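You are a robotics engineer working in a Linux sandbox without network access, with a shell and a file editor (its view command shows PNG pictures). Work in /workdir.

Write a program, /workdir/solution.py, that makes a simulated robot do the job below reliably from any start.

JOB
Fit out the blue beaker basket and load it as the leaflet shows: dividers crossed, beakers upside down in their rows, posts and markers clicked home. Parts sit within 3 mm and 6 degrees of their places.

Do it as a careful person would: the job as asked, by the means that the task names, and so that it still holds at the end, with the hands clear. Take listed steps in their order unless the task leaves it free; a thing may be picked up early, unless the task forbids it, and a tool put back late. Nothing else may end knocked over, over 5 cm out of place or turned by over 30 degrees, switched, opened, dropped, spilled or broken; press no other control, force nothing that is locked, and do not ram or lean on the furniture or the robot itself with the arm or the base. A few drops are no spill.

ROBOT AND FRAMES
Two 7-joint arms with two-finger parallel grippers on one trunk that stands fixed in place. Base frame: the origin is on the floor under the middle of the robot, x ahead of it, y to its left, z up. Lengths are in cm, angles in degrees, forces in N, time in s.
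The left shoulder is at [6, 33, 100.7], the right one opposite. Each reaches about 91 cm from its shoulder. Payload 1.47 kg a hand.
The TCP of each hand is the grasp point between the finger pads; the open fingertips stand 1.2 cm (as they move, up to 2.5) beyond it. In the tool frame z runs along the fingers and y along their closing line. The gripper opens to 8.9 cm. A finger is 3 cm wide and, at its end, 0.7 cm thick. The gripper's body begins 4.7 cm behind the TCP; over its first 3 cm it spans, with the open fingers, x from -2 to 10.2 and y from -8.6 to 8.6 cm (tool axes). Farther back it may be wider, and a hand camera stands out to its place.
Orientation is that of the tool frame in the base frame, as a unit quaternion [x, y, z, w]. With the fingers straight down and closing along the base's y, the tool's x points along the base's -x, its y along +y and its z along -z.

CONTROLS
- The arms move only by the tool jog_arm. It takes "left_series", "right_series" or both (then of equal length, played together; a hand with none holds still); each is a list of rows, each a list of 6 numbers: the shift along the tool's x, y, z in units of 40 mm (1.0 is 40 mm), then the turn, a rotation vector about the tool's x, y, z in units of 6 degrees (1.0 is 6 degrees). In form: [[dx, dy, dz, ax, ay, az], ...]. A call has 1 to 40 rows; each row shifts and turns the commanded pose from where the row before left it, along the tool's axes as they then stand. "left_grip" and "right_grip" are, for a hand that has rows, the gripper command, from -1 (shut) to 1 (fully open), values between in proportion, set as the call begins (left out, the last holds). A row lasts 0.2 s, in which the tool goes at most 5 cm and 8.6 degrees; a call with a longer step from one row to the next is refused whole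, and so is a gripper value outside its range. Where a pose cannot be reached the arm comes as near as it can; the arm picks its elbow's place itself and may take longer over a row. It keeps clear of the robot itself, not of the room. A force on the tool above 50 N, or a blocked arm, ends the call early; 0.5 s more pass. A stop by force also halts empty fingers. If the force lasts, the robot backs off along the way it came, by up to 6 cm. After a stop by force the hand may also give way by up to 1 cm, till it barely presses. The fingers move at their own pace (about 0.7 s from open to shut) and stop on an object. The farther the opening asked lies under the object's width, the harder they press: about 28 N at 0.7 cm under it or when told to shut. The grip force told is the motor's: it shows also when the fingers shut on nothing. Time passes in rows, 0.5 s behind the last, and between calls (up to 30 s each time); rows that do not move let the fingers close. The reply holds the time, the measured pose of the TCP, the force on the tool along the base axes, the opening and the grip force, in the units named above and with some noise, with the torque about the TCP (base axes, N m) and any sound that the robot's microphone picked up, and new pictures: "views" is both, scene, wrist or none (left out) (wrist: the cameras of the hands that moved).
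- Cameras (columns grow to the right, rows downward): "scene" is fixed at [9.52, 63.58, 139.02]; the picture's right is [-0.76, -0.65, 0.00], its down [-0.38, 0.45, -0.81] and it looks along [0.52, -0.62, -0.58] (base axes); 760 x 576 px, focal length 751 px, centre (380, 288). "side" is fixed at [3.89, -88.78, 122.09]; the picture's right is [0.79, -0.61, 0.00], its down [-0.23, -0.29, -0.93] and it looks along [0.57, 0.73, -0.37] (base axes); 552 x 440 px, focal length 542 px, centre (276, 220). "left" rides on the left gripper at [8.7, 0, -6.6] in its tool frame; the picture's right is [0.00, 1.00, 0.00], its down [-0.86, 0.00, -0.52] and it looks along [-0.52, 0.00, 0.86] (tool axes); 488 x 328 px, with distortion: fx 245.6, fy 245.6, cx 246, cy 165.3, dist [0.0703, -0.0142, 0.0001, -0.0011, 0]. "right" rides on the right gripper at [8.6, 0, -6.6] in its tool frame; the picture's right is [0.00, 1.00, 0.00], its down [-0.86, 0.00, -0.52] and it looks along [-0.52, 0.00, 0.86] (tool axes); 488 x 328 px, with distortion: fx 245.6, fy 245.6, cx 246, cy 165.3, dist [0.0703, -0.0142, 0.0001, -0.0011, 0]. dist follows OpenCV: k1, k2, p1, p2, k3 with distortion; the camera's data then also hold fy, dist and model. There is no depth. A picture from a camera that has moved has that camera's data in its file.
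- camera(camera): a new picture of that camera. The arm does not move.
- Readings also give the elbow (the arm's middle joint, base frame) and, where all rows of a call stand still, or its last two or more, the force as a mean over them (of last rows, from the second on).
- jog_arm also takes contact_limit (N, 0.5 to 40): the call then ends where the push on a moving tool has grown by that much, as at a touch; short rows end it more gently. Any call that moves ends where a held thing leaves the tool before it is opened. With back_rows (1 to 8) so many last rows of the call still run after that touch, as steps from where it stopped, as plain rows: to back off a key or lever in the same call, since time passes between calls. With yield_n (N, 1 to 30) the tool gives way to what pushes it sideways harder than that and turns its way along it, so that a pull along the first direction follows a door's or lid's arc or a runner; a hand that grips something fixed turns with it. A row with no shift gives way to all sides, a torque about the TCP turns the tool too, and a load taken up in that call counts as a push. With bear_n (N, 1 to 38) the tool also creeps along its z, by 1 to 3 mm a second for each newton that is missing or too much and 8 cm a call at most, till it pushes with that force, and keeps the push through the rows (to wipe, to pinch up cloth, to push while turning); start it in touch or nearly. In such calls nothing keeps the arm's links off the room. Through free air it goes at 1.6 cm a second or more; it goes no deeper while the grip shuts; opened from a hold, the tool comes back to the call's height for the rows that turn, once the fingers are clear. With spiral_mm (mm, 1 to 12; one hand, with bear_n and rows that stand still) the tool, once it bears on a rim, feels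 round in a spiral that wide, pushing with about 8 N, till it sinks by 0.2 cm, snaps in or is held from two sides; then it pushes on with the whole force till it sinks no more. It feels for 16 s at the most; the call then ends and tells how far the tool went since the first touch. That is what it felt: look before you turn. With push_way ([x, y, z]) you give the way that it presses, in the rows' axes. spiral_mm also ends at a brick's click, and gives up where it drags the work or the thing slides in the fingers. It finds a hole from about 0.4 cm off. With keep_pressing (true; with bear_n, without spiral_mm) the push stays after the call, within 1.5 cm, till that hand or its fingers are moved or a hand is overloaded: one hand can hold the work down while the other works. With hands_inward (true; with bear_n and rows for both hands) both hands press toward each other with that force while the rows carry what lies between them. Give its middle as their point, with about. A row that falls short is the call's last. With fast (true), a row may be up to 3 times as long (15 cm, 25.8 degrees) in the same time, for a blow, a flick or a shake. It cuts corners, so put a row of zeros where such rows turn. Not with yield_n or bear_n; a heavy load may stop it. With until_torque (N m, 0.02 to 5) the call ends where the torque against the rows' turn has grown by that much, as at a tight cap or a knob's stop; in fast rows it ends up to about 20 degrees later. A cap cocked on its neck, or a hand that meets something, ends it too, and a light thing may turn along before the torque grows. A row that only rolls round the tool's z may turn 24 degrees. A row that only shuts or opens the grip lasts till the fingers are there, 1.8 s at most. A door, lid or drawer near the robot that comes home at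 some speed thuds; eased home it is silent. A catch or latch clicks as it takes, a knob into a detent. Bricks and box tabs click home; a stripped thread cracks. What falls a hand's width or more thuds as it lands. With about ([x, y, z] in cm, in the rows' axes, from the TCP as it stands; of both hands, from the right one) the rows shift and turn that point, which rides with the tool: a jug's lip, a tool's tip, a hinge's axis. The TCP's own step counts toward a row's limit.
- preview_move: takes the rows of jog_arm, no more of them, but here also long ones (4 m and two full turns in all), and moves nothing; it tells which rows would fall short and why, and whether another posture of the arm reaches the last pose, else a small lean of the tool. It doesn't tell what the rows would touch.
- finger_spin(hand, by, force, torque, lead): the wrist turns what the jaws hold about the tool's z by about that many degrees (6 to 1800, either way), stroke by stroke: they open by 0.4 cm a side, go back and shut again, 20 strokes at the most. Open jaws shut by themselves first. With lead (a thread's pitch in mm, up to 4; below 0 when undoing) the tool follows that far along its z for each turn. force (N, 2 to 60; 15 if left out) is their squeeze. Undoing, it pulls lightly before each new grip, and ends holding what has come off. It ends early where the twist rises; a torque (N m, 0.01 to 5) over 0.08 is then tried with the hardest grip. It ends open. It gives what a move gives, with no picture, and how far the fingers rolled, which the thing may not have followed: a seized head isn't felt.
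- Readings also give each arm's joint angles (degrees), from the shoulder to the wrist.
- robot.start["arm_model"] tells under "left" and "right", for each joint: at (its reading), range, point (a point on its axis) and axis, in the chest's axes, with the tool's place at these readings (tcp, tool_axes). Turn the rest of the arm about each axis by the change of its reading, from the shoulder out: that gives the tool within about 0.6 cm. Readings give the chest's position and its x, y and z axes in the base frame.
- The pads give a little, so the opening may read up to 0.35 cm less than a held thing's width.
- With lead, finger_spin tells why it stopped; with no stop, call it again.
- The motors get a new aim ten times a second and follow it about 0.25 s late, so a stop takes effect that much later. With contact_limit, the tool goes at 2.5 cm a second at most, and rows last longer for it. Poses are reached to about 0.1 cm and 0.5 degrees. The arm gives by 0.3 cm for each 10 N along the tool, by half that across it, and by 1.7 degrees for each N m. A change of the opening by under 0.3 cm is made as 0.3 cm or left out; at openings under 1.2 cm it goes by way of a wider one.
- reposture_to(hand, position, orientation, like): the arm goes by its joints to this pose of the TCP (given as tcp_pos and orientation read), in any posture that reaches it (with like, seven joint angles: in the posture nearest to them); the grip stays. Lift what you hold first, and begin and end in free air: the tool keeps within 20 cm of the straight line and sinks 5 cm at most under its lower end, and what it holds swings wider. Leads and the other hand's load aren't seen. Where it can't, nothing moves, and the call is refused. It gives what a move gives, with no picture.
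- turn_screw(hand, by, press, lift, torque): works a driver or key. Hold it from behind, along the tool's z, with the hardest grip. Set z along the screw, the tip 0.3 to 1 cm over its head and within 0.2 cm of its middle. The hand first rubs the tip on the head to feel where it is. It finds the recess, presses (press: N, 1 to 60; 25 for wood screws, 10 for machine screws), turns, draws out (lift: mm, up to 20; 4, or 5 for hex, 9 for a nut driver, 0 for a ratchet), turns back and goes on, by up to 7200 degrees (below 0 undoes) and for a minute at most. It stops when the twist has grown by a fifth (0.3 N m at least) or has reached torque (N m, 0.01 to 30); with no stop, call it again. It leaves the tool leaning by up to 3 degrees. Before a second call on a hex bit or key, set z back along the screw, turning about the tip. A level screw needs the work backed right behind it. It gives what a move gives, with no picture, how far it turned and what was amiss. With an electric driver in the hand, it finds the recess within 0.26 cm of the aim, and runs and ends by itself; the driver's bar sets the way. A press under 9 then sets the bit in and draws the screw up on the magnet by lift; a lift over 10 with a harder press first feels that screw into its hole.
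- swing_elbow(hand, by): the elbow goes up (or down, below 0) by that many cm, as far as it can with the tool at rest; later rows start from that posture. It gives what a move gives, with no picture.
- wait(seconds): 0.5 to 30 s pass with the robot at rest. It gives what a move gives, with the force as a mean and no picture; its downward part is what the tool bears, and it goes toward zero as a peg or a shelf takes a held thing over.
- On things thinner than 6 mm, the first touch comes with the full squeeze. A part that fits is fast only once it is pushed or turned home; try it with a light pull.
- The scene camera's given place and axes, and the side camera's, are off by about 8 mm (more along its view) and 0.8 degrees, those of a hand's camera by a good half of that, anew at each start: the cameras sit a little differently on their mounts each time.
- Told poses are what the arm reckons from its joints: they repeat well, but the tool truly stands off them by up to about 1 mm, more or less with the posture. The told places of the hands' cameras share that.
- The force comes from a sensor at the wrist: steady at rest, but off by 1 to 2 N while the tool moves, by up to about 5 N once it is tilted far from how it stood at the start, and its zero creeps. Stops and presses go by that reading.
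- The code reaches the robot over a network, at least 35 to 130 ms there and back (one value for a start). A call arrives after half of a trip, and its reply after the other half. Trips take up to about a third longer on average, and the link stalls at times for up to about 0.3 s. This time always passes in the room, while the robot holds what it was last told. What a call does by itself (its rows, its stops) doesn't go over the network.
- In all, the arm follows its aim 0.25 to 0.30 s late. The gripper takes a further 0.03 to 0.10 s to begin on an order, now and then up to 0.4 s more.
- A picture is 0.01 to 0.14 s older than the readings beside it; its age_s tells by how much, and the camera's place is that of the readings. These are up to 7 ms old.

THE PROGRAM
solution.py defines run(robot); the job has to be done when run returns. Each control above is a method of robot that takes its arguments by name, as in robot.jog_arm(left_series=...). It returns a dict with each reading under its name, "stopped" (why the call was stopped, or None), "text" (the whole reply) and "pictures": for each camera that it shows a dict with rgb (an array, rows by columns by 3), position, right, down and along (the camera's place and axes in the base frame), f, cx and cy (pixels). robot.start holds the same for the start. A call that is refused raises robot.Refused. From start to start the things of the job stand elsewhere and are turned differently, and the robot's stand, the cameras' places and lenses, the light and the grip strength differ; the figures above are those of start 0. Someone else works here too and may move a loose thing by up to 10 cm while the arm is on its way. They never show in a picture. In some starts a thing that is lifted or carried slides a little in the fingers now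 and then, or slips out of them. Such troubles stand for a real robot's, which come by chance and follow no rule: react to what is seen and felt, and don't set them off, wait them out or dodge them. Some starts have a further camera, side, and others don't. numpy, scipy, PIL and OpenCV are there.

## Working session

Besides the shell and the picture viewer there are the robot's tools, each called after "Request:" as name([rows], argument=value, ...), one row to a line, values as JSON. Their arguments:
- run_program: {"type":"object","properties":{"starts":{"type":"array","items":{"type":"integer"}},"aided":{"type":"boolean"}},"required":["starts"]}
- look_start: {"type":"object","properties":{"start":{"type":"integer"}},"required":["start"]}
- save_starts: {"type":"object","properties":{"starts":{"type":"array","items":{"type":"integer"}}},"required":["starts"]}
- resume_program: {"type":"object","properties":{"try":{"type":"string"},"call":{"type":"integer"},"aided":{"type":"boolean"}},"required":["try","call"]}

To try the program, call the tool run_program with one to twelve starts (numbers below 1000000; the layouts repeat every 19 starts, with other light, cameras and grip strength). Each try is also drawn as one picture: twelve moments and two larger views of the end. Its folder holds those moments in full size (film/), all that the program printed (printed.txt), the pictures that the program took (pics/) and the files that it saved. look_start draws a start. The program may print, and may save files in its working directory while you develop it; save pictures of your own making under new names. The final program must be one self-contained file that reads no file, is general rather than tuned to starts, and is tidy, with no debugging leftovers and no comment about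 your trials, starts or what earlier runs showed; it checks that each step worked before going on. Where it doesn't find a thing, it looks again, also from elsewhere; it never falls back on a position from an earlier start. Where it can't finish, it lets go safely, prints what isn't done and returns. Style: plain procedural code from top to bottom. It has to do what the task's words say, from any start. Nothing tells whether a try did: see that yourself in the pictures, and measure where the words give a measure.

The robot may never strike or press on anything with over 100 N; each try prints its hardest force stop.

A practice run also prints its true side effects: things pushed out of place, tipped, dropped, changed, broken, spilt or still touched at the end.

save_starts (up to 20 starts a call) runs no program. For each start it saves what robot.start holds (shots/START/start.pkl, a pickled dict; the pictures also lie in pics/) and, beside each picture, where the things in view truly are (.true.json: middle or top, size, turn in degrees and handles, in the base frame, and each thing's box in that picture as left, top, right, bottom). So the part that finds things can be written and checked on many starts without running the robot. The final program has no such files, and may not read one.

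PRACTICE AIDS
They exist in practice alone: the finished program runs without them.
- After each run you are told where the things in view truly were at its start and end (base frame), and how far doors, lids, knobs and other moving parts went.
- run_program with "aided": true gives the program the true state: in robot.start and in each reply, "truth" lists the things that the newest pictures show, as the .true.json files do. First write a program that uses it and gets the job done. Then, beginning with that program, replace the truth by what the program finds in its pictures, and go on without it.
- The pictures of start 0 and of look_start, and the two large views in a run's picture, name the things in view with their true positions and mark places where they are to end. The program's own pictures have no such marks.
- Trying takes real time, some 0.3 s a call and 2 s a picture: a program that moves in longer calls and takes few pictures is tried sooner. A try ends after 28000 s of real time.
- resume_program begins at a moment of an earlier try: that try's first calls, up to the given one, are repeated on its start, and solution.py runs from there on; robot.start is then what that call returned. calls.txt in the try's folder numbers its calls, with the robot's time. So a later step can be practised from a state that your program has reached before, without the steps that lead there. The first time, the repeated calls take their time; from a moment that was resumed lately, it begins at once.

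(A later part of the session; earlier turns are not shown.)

View /workdir/v/left.png

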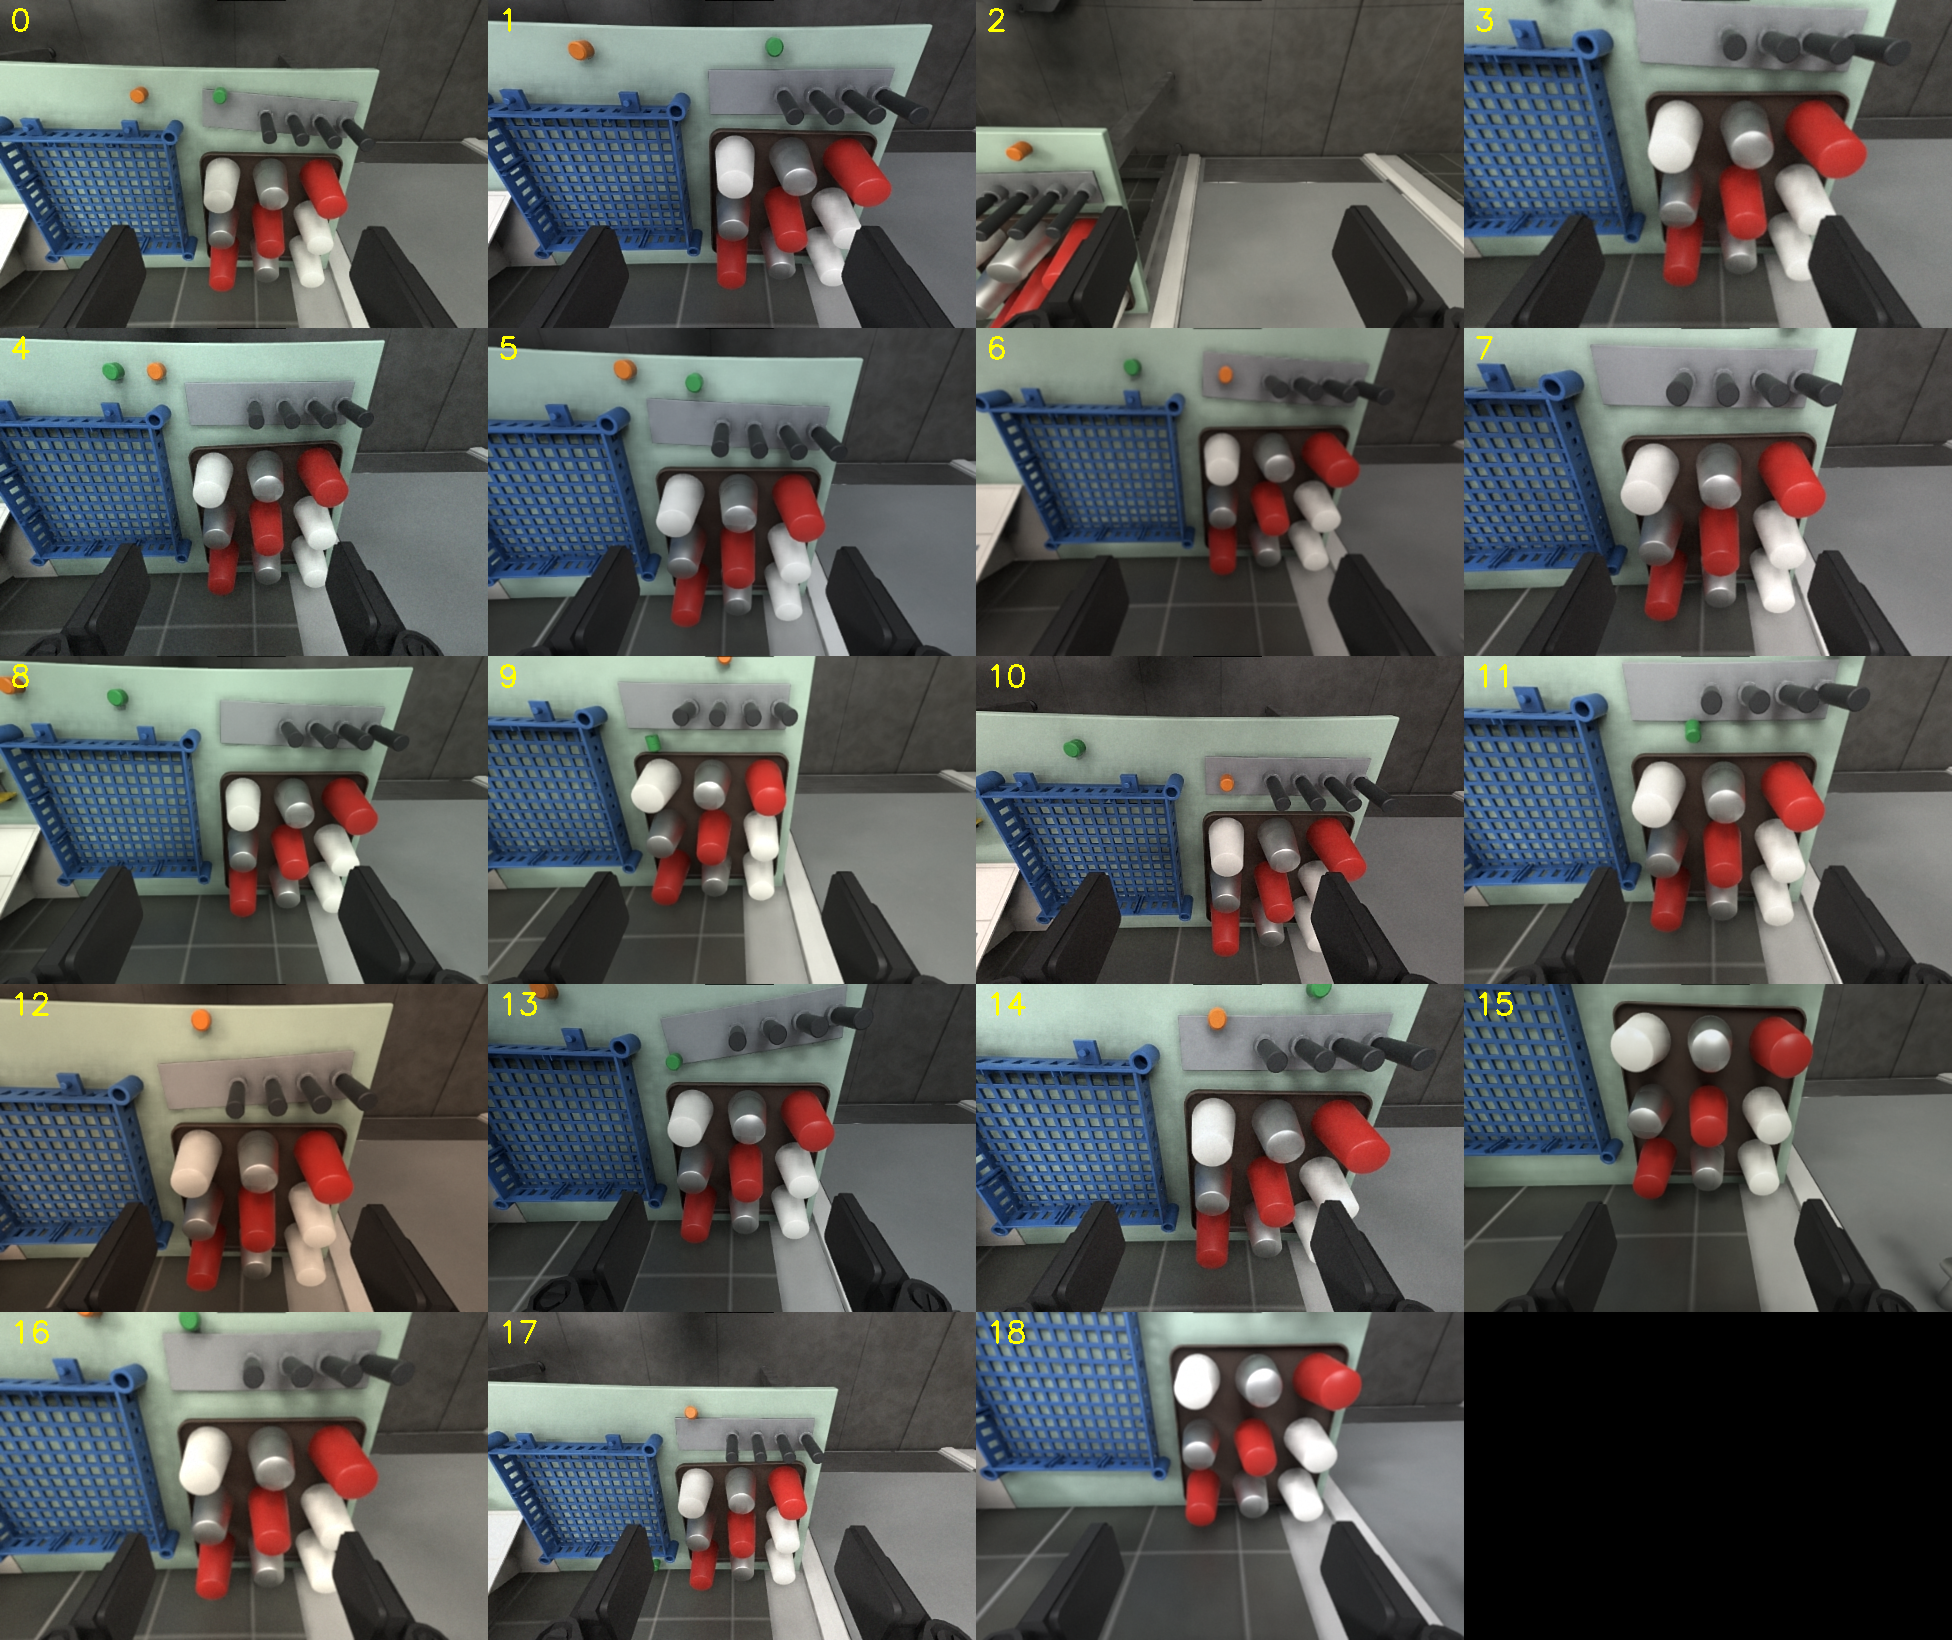

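```bash
mkdir -p /workdir/dev && cd /workdir && cat > dev/lib0.py <<'EOF'
import pickle, time
import numpy as np, cv2
from scipy.spatial.transform import Rotation as Rot

DOWN = np.diag([-1.0, 1.0, -1.0])
S = {}

def rz(a): return Rot.from_euler('z', a, degrees=True).as_matrix()
def ry(a): return Rot.from_euler('y', a, degrees=True).as_matrix()
def rx(a): return Rot.from_euler('x', a, degrees=True).as_matrix()
def tool(yaw=0, pitch=0, roll=0):
    """pitch > 0: fingers point forward"""
    return rz(yaw) @ ry(-pitch) @ rx(roll) @ DOWN

def begin(robot):
    S['robot'] = robot; S['r'] = robot.start; S['shots'] = []

def pose(hand):
    r = S['r']
    return np.array(r[hand + '_tcp_pos'], float), Rot.from_quat(r[hand + '_orientation']).as_matrix()

def rows_between(p0, R0, p1, R1, step=4.0, turn=8.0):
    rv = Rot.from_matrix(R0.T @ R1).as_rotvec()
    n = int(max(1, np.ceil(np.linalg.norm(p1 - p0) / step), np.ceil(np.degrees(np.linalg.norm(rv)) / turn)))
    rows = []; R = R0
    for i in range(n):
        d = R.T @ ((p1 - p0) / n)
        rows.append(list(d / 4.0) + list(np.degrees(rv / n) / 6.0))
        R = R @ Rot.from_rotvec(rv / n).as_matrix()
    return rows

def jog(hand, rows, grip=None, **kw):
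    kw[hand + '_series'] = [[float(v) for v in r] for r in rows]
    if grip is not None: kw[hand + '_grip'] = float(grip)
    r = S['robot'].jog_arm(**kw)
    S['r'] = {**S['r'], **r}
    return r

def move(hand, p, R=None, grip=None, step=4.0, turn=8.0, **kw):
    p0, R0 = pose(hand)
    R = R0 if R is None else R
    rows = rows_between(p0, R0, np.array(p, float), R, step, turn)
    for k in range(0, len(rows), 40):
        r = jog(hand, rows[k:k + 40], grip, **kw)
    p1, R1 = pose(hand)
    print('move', hand, np.round(p, 2), 'err', np.round(p1 - p, 2), 'rot', np.round(np.degrees(Rot.from_matrix(R1 @ R.T).as_rotvec()), 2), r['stopped'], 'F', r[hand + '_ft_force'], 'J', r[hand + '_joint angles'])
    return r

def snap(cam, tag=''):
    r = S['robot'].camera(camera=cam)
    pic = r['pictures'][cam]
    pic = dict(pic, tag=tag, cam=cam, truth=r.get('truth'))
    if cam in ('left', 'right'):
        S['r'] = {**S['r'], **r}
        pic['tcp'], pic['R'] = pose(cam); pic['width'] = S['r'][cam + '_width']
    S['shots'].append(pic)
    return pic

def cam_move(hand, eye, R, **kw):
    return move(hand, np.array(eye, float) - R @ np.array([8.65, 0, -6.6]), R, **kw)

def save(name='shots.pkl'):
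    pickle.dump(S['shots'], open(name, 'wb'))
EOF
cat > dev/e1.py <<'EOF'
def run(robot):
    begin(robot)
    print(robot.start.get('truth'))
    # leaflet
    r = cam_move('right', [48, -30, 106], tool(0, 20)); print(r['text']); print(r.keys())
    p = snap('right', 'leaf0'); print({k: v for k, v in p.items() if k != 'rgb'})
    for y in (-30, -40, -50):
        cam_move('right', [56, y, 106], tool(0, 25)); snap('right', 'leaf')
    for y in (-50, -30):
        cam_move('right', [53, y, 98], tool(0, 20)); snap('right', 'leaf')
    # dividers
    move('right', [44, -39, 95], tool(0, 0)); snap('right', 'div')
    move('right', [40, -39, 86], tool(0, 0)); snap('right', 'div')
    move('right', [40, -46, 86], tool(0, 0)); snap('right', 'div')
    move('right', [40, -32, 86], tool(0, 0)); snap('right', 'div')
    move('right', [44, -39, 100], tool(0, 0))
    move('left', [45, 35, 105], tool(0, 0))
    # basket
    cam_move('right', [62, -5, 108], tool(0, -31)); snap('right', 'top')
    cam_move('right', [54, -5, 105], tool(0, -15)); snap('right', 'top')
    move('right', [48, -5, 90], tool(0, 0)); snap('right', 'bask')
    move('right', [48, -12, 83], tool(0, 0)); snap('right', 'bask')
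    move('right', [48, 4, 83], tool(0, 0)); snap('right', 'bask')
    move('right', [68, -5, 83], tool(0, 0)); snap('right', 'bask')
    move('right', [62, 0, 83], tool(90, 0)); snap('right', 'bask')
    move('right', [62, -5, 95], tool(90, 0)); snap('right', 'bask')
    move('right', [45, -25, 105], tool(0, 0))
    move('left', [42, 28, 92], tool(0, 0)); snap('left', 'posts')
    move('left', [42, 12, 82], tool(0, 0)); snap('left', 'markers')
    move('left', [42, 12, 95], tool(0, 0))
    move('left', [58, 24, 92], tool(0, 0)); snap('left', 'beakers')
    save()
EOF
cat dev/lib0.py dev/e1.py > solution.py
```

```text
(no output)
```

Request:
run_program(starts=[0], aided=true)

```text
start 0: the program ran to its end; ended at 45 s after 46 calls; force stops 0; side effects: none; picture: runs/003_start0/film.png
truly, at the start (base frame, cm): beaker basket middle [61.8, -5.0, 76.2], turned -90.0 degrees; yellow divider middle [57.8, -38.5, 77.3], turned -85.0 degrees; white divider middle [53.9, -38.9, 77.3], turned -85.0 degrees; yellow divider middle [49.9, -39.2, 77.3], turned -85.0 degrees; white divider middle [45.9, -39.6, 77.3], turned -85.0 degrees; red beaker middle [66.9, 24.0, 79.2], turned 90.0 degrees; red beaker middle [57.7, 32.5, 79.2], turned 90.0 degrees; red beaker middle [76.0, 15.4, 79.2], turned 90.0 degrees; white beaker middle [57.6, 15.5, 78.7], turned 90.0 degrees; white beaker middle [76.1, 32.4, 78.7], turned 90.0 degrees; white beaker middle [66.9, 32.5, 78.7], turned 90.0 degrees; steel beaker middle [76.1, 23.9, 78.2], turned 90.0 degrees; steel beaker middle [66.8, 15.5, 78.2], turned 90.0 degrees; steel beaker middle [57.7, 24.0, 78.2], turned 90.0 degrees; stacking post middle [47.5, 35.2, 79.1], turned 85.0 degrees; stacking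 post middle [47.1, 31.0, 79.1], turned 85.0 degrees
truly, at the end (base frame, cm): beaker basket middle [61.8, -5.0, 76.2], turned -90.0 degrees; yellow divider middle [57.8, -38.5, 77.3], turned -85.0 degrees; white divider middle [53.9, -38.9, 77.3], turned -85.0 degrees; yellow divider middle [49.9, -39.2, 77.3], turned -85.0 degrees; white divider middle [45.9, -39.6, 77.3], turned -85.0 degrees; red beaker middle [66.9, 24.0, 79.2], turned 90.0 degrees; red beaker middle [57.7, 32.5, 79.2], turned 90.0 degrees; red beaker middle [76.0, 15.4, 79.2], turned 90.0 degrees; white beaker middle [57.6, 15.5, 78.7], turned 90.0 degrees; white beaker middle [76.1, 32.4, 78.7], turned 90.0 degrees; white beaker middle [66.9, 32.5, 78.7], turned 90.0 degrees; steel beaker middle [76.1, 23.9, 78.2], turned 90.0 degrees; steel beaker middle [66.8, 15.5, 78.2], turned 90.0 degrees; steel beaker middle [57.7, 24.0, 78.2], turned 90.0 degrees; stacking post middle [47.5, 35.2, 79.1], turned 85.0 degrees; stacking post middle [47.1, 31.0, 79.1], turned 85.0 degrees
 110.5, 147.9, -43.8, 57.0, -156.5]
move right [ 40 -46  86] err [0.08 0.04 0.07] rot [-0.11 -0.34  0.11] None F [0.0, 0.0, 0.0] J [-124.0, 40.4, 105.4, 144.4, -47.1, 58.5, -165.0]
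move right [ 40 -32  86] err [ 0.01 -0.07  0.02] rot [-0.11  0.34  0.  ] None F [0.0, 0.2, -0.2] J [-112.6, 34.8, 114.3, 149.3, -39.8, 54.4, -147.7]
move right [ 44 -39 100] err [-0.14 -0.08 -0.01] rot [ 0.11 -0.11 -0.11] None F [0.0, 0.1, -0.1] J [-116.4, 40.1, 122.3, 127.5, -33.5, 78.8, -159.5]
move left [ 45  35 105] err [ 0.   -0.05  0.08] rot [-0.23 -0.11 -0.11] None F [0.2, -0.7, 0.2] J [31.0, -20.1, -28.7, 120.7, -9.6, 77.2, -174.2]
move right [66.02 -5.   97.89] err [-5.24 -8.13  0.55] rot [ 0.14 -7.57  0.08] None F [-0.2, 0.9, 0.8] J [8.0, 62.9, 48.7, 21.2, -31.9, 123.2, -151.4]
move right [60.65 -5.   96.39] err [ 0.03 -0.08  0.09] rot [-0.14 -0.18 -0.21] None F [0.1, 0.3, 0.6] J [4.0, 55.0, 51.4, 46.0, -30.5, 103.3, -140.3]
move right [48 -5 90] err [-0.09  0.08  0.01] rot [ 0.34  0.   -0.11] None F [-0.1, 0.2, -0.2] J [-28.3, 25.4, 68.7, 114.2, -27.6, 58.9, -126.5]
move right [ 48 -12  83] err [ 0.07 -0.05  0.  ] rot [0.23 0.23 0.34] None F [0.0, 0.2, 0.1] J [-35.9, 26.5, 64.8, 125.5, -32.7, 47.6, -130.5]
move right [48  4 83] err [ 0.04 -0.04 -0.08] rot [-0.69  0.   -0.46] None F [0.1, -0.2, -0.1] J [-3.3, 40.1, 53.7, 102.8, -38.5, 57.9, -113.5]
move right [68 -5 83] err [0.02 0.19 0.01] rot [0.23 0.11 0.  ] None F [0.2, 0.2, -0.3] J [1.0, 59.7, 44.4, 61.3, -39.1, 72.5, -139.0]
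move right [62  0 83] err [ 2.5  -1.99  0.02] rot [  0.08  -0.08 -37.18] None F [-0.3, 0.2, -0.3] J [-10.3, 82.8, 91.4, 67.4, -83.9, 93.9, -175.4]
move right [62 -5 95] err [  2.48   2.94 -11.9 ] rot [  0.08  -0.08 -37.18] None F [-0.2, 0.0, 0.2] J [-10.2, 86.2, 96.4, 67.6, -88.9, 97.2, -175.2]
move right [ 45 -25 105] err [ 0.17 -0.11 -0.1 ] rot [-0.11 -0.23  0.57] None F [0.3, 0.2, -0.5] J [-59.9, 76.9, 127.6, 112.9, -60.6, 117.4, -115.8]
move left [42 28 92] err [-0.02 -0.03  0.07] rot [0.11 0.23 0.  ] None F [0.3, -0.2, 0.2] J [33.3, -18.8, -24.1, 142.3, -9.3, 55.5, -164.4]
move left [42 12 82] err [ 0.05 -0.02  0.  ] rot [ 0.   -0.11  0.11] None F [0.3, -0.1, 0.2] J [43.8, 4.4, -13.4, 139.1, 1.7, 36.6, -150.9]
move left [42 12 95] err [-0.06  0.15  0.08] rot [-0.23 -0.23  0.11] None F [0.1, 0.3, 0.4] J [42.8, -9.7, -12.2, 130.1, -2.3, 59.1, -147.9]
move left [58 24 92] err [ 0.1  -0.15 -0.16] rot [-0.23  0.23 -0.23] None F [0.4, -0.1, 0.4] J [29.4, 14.9, -21.4, 107.5, 6.6, 58.9, -174.9]
```

```bash
cd /workdir; ls runs/003_start0 runs/003_start0/pics | head -70; cut -c1-400 runs/003_start0/printed.txt | head -60; cat runs/003_start0/calls.txt | cut -c1-200 | head -8
```

```text
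runs/003_start0:
calls.txt
film
film.png
pics
printed.txt
shots.pkl
solution.py

runs/003_start0/pics:
000_left.json
000_left.png
000_right.json
000_right.png
000_scene.json
000_scene.png
000_side.json
000_side.png
002_right.json
002_right.png
004_right.json
004_right.png
007_right.json
007_right.png
009_right.json
009_right.png
011_right.json
011_right.png
013_right.json
013_right.png
016_right.json
016_right.png
018_right.json
018_right.png
020_right.json
020_right.png
023_right.json
023_right.png
028_right.json
028_right.png
030_right.json
030_right.png
032_right.json
032_right.png
034_right.json
034_right.png
037_right.json
037_right.png
039_right.json
039_right.png
042_right.json
042_right.png
044_right.json
044_right.png
048_left.json
048_left.png
050_left.json
050_left.png
054_left.json
054_left.png
[{'name': 'beaker basket', 'centre': [61.8, -5.0, 76.2], 'size': [28.7, 29.4, 4.5], 'yaw': -90.0, 'tilt': 0, 'foot_top_z': [74.0, 78.5]}, {'name': 'yellow divider', 'centre': [57.8, -38.5, 77.3], 'size': [24.1, 0.3, 5.4], 'yaw': -85.0, 'tilt': 0, 'foot_top_z': [74.6, 80.0]}, {'name': 'white divider', 'centre': [53.9, -38.9, 77.3], 'size': [24.1, 0.3, 5.4], 'yaw': -85.0, 'tilt': 0, 'foot_top_z': [7
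move right [ 58.39 -30.   102.76] err [-0.02 -0.05 -0.01] rot [-0.04  0.19  0.23] None F [0.1, -0.3, -0.8] J [51.7, -7.7, -46.2, 119.3, -9.8, 46.6, -169.8]
clock: 2.0
left_tcp_pos: [41.81, 19.59, 106.26]
left_orientation: [0.001, 1.0, 0.0, -0.002]
left_ft_force: [0.1, 0.0, -0.1]
left_wrist_torque: [0.01, 0.01, 0.0]
left_width: 8.88
left_grasp_force: 0.0
left_joint angles: [38.3, -19.4, -15.0, 120.0, -4.9, 79.0, -155.0]
left_elbow: [3.0, 37.1, 130.01]
right_tcp_pos: [58.37, -30.05, 102.75]
right_orientation: [-0.002, 0.985, 0.0, 0.172]
right_ft_force: [0.1, -0.3, -0.8]
right_wrist_torque: [0.07, -0.04, 0.02]
right_width: 8.88
right_grasp_force: 0.1
right_joint angles: [51.7, -7.7, -46.2, 119.3, -9.8, 46.6, -169.8]
right_elbow: [8.81, -35.61, 130.22]
right joints allow a turn about the tool's z of: [350.0, -40.0]
chest position: [0.01, -0.0, 100.71]
chest axes: [[1.0, 0.0, -0.0001], [0.0, 1.0, 0.0], [0.0001, 0.0, 1.0]]
dict_keys(['stopped', 'text', 'clock', 'left_tcp_pos', 'left_orientation', 'left_ft_force', 'left_wrist_torque', 'left_width', 'left_grasp_force', 'left_joint angles', 'left_elbow', 'right_tcp_pos', 'right_orientation', 'right_ft_force', 'right_wrist_torque', 'right_width', 'right_grasp_force', 'right_joint angles', 'right_elbow', "right joints allow a turn about the tool's z of", 'chest position'
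{'position': array([ 48.02, -30.13, 106.05]), 'right': array([-1.e-03,  1.e+00, -8.e-04]), 'down': array([0.6289, 0.0013, 0.7774]), 'along': array([ 7.774e-01,  3.000e-04, -6.290e-01]), 'f': 245.6, 'cx': 246.0, 'cy': 165.3, 'fy': 245.6, 'dist': array([ 0.0703, -0.0142,  0.0001, -0.0011,  0.    ]), 'model': 'radial', 'age_s': 0.09, 'tag': 'leaf0', 'cam': 'right', 'truth': [{'name': 'beaker basket',
       [-3.94073692e-03,  9.99991999e-01,  6.88128680e-04],
       [-3.38903375e-01, -6.88128680e-04, -9.40820934e-01]]), 'width': 8.88}
move right [ 66.63 -30.   103.67] err [0.04 0.02 0.05] rot [ 0.19  0.04 -0.31] None F [0.1, -0.9, -1.6] J [5.5, 7.2, -2.4, 105.7, -1.5, 42.1, -175.6]
move right [ 66.63 -40.   103.67] err [-0.03 -0.06  0.03] rot [-0.39 -0.07  0.15] None F [0.3, -0.9, -1.7] J [-66.0, 16.4, 64.6, 104.6, -18.3, 43.9, -175.4]
move right [ 66.63 -50.   103.67] err [-0.04  0.17  0.05] rot [ 0.31 -0.29  0.19] None F [0.4, -0.2, -1.0] J [-79.2, 32.8, 76.6, 97.8, -34.5, 50.9, -175.7]
move right [ 63.39 -50.    94.76] err [-0.05 -0.18 -0.08] rot [-0.28 -0.04 -0.4 ] None F [-0.1, -0.8, -1.4] J [-81.6, 36.2, 74.4, 108.1, -42.2, 46.5, -170.5]
move right [ 63.39 -30.    94.76] err [-0.04  0.1   0.08] rot [-0.15  0.19  0.21] None F [0.2, -0.3, -1.3] J [-64.5, 27.2, 75.2, 114.3, -41.7, 44.2, -148.9]
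move right [ 44 -39  95] err [-0.01  0.04 -0.04] rot [ 0.46 -0.23 -0.23] None F [0.0, 0.2, -0.1] J [-116.0, 38.3, 117.0, 133.5, -35.6, 70.1, -159.2]
move right [ 40 -39  86] err [-0.03 -0.09 -0.06] rot [0.   0.46 0.23] None F [0.1, 0.0, -0.1] J [-119.7, 38.2, 110.5, 147.9, -43.8, 57.0, -156.5]
move right [ 40 -46  86] err [0.08 0.04 0.07] rot [-0.11 -0.34  0.11] None F [0.0, 0.0, 0.0] J [-124.0, 40.4, 105.4, 144.4, -47.1, 58.5, -165.0]
move right [ 40 -32  86] err [ 0.01 -0.07  0.02] rot [-0.11  0.34  0.  ] None F [0.0, 0.2, -0.2] J [-112.6, 34.8, 114.3, 149.3, -39.8, 54.4, -147.7]
move right [ 44 -39 100] err [-0.14 -0.08 -0.01] rot [ 0.11 -0.11 -0.11] None F [0.0, 0.1, -0.1] J [-116.4, 40.1, 122.3, 127.5, -33.5, 78.8, -159.5]
move left [ 45  35 105] err [ 0.   -0.05  0.08] rot [-0.23 -0.11 -0.11] None F [0.2, -0.7, 0.2] J [31.0, -20.1, -28.7, 120.7, -9.6, 77.2, -174.2]
move right [66.02 -5.   97.89] err [-5.24 -8.13  0.55] rot [ 0.14 -7.57  0.08] None F [-0.2, 0.9, 0.8] J [8.0, 62.9, 48.7, 21.2, -31.9, 123.2, -151.4]
move right [60.65 -5.   96.39] err [ 0.03 -0.08  0.09] rot [-0.14 -0.18 -0.21] None F [0.1, 0.3, 0.6] J [4.0, 55.0, 51.4, 46.0, -30.5, 103.3, -140.3]
move right [48 -5 90] err [-0.09  0.08  0.01] rot [ 0.34  0.   -0.11] None F [-0.1, 0.2, -0.2] J [-28.3, 25.4, 68.7, 114.2, -27.6, 58.9, -126.5]
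move right [ 48 -12  83] err [ 0.07 -0.05  0.  ] rot [0.23 0.23 0.34] None F [0.0, 0.2, 0.1] J [-35.9, 26.5, 64.8, 125.5, -32.7, 47.6, -130.5]
move right [48  4 83] err [ 0.04 -0.04 -0.08] rot [-0.69  0.   -0.46] None F [0.1, -0.2, -0.1] J [-3.3, 40.1, 53.7, 102.8, -38.5, 57.9, -113.5]
move right [68 -5 83] err [0.02 0.19 0.01] rot [0.23 0.11 0.  ] None F [0.2, 0.2, -0.3] J [1.0, 59.7, 44.4, 61.3, -39.1, 72.5, -139.0]
move right [62  0 83] err [ 2.5  -1.99  0.02] rot [  0.08  -0.08 -37.18] None F [-0.3, 0.2, -0.3] J [-10.3, 82.8, 91.4, 67.4, -83.9, 93.9, -175.4]
move right [62 -5 95] err [  2.48   2.94 -11.9 ] rot [  0.08  -0.08 -37.18] None F [-0.2, 0.0, 0.2] J [-10.2, 86.2, 96.4, 67.6, -88.9, 97.2, -175.2]
move right [ 45 -25 105] err [ 0.17 -0.11 -0.1 ] rot [-0.11 -0.23  0.57] None F [0.3, 0.2, -0.5] J [-59.9, 76.9, 127.6, 112.9, -60.6, 117.4, -115.8]
move left [42 28 92] err [-0.02 -0.03  0.07] rot [0.11 0.23 0.  ] None F [0.3, -0.2, 0.2] J [33.3, -18.8, -24.1, 142.3, -9.3, 55.5, -164.4]
move left [42 12 82] err [ 0.05 -0.02  0.  ] rot [ 0.   -0.11  0.11] None F [0.3, -0.1, 0.2] J [43.8, 4.4, -13.4, 139.1, 1.7, 36.6, -150.9]
move left [42 12 95] err [-0.06  0.15  0.08] rot [-0.23 -0.23  0.11] None F [0.1, 0.3, 0.4] J [42.8, -9.7, -12.2, 130.1, -2.3, 59.1, -147.9]
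move left [58 24 92] err [ 0.1  -0.15 -0.16] rot [-0.23  0.23 -0.23] None F [0.4, -0.1, 0.4] J [29.4, 14.9, -21.4, 107.5, 6.6, 58.9, -174.9]
1 2.0 s jog_arm
2 2.1 s camera
3 3.8 s jog_arm
4 3.9 s camera
5 5.3 s jog_arm
6 5.4 s camera
7 6.6 s jog_arm
8 6.7 s camera
```

View /workdir/runs/003_start0/film.png

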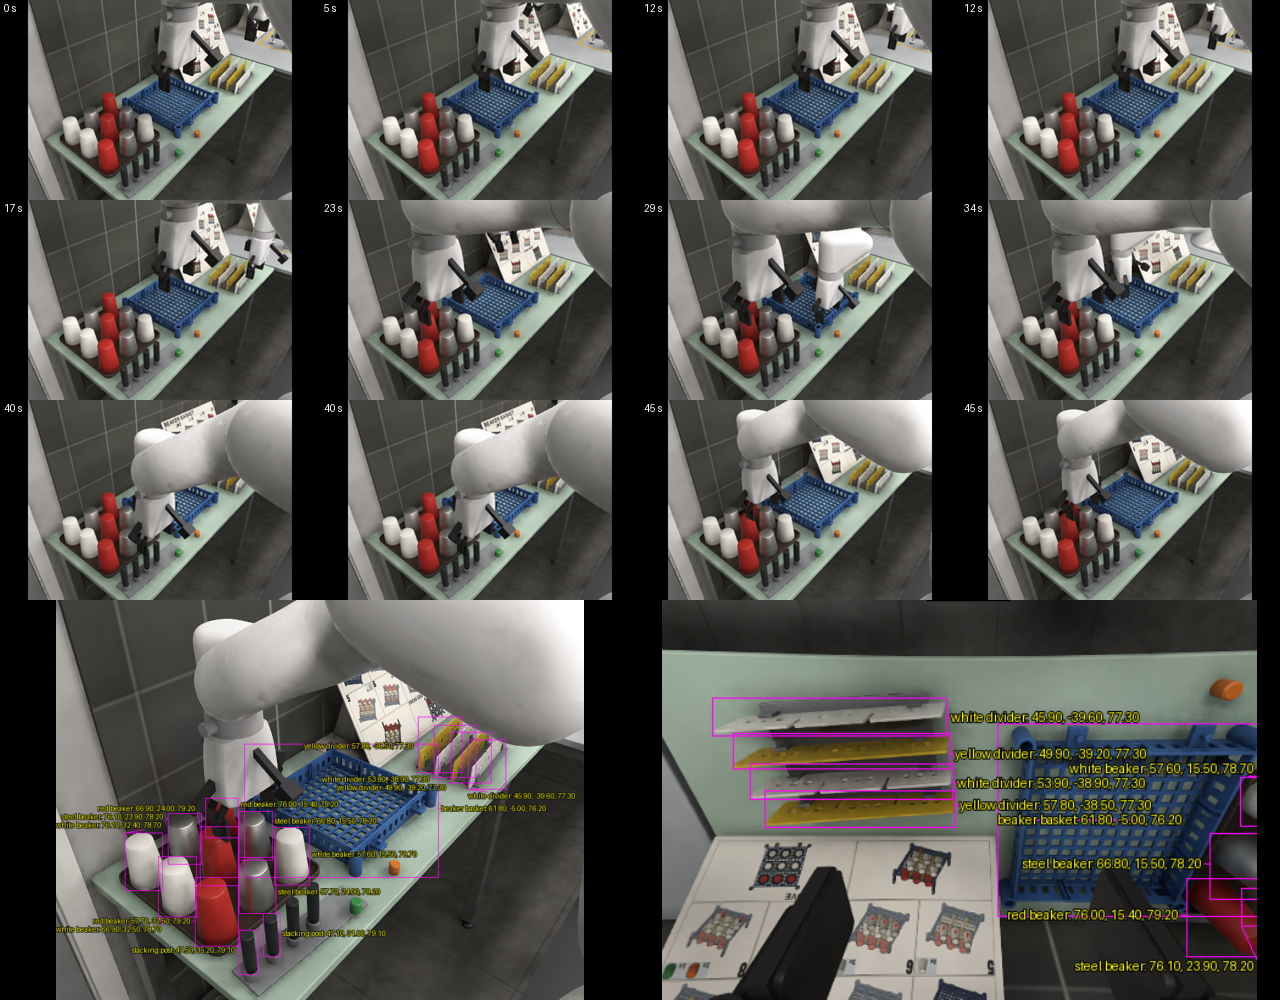

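```bash
cd /workdir; cat > dev/mont.py <<'EOF'
import sys, pickle, cv2, numpy as np
def mont(ims, cols, name, scale=1, rot=True, labels=None):
    out=[]
    for i,im in enumerate(ims):
        im=np.ascontiguousarray(im[::-1,::-1,::-1] if rot else im[:,:,::-1])
        if scale!=1: im=cv2.resize(im,None,fx=scale,fy=scale,interpolation=cv2.INTER_CUBIC)
        cv2.putText(im,str(labels[i] if labels else i),(8,22),0,0.7,(0,255,255),2)
        out.append(im)
    while len(out)%cols: out.append(np.zeros_like(out[0]))
    cv2.imwrite(name,np.vstack([np.hstack(out[k:k+cols]) for k in range(0,len(out),cols)]))
if __name__=='__main__':
    sh=pickle.load(open(sys.argv[1],'rb')); idx=eval(sys.argv[2]); 
    mont([sh[i]['rgb'] for i in idx], int(sys.argv[3]), sys.argv[5] if len(sys.argv)>5 else 'v/a.png', float(sys.argv[4]), labels=[f"{i} {sh[i].get('tag','')}" for i in idx])
EOF
python3 dev/mont.py runs/003_start0/shots.pkl "[1,3,4,5]" 2 2 v/a.png;  python3 dev/mont.py runs/003_start0/shots.pkl "[7,8,13,14,15,16]" 2 2 v/b.png
```

```text
(no output)
```

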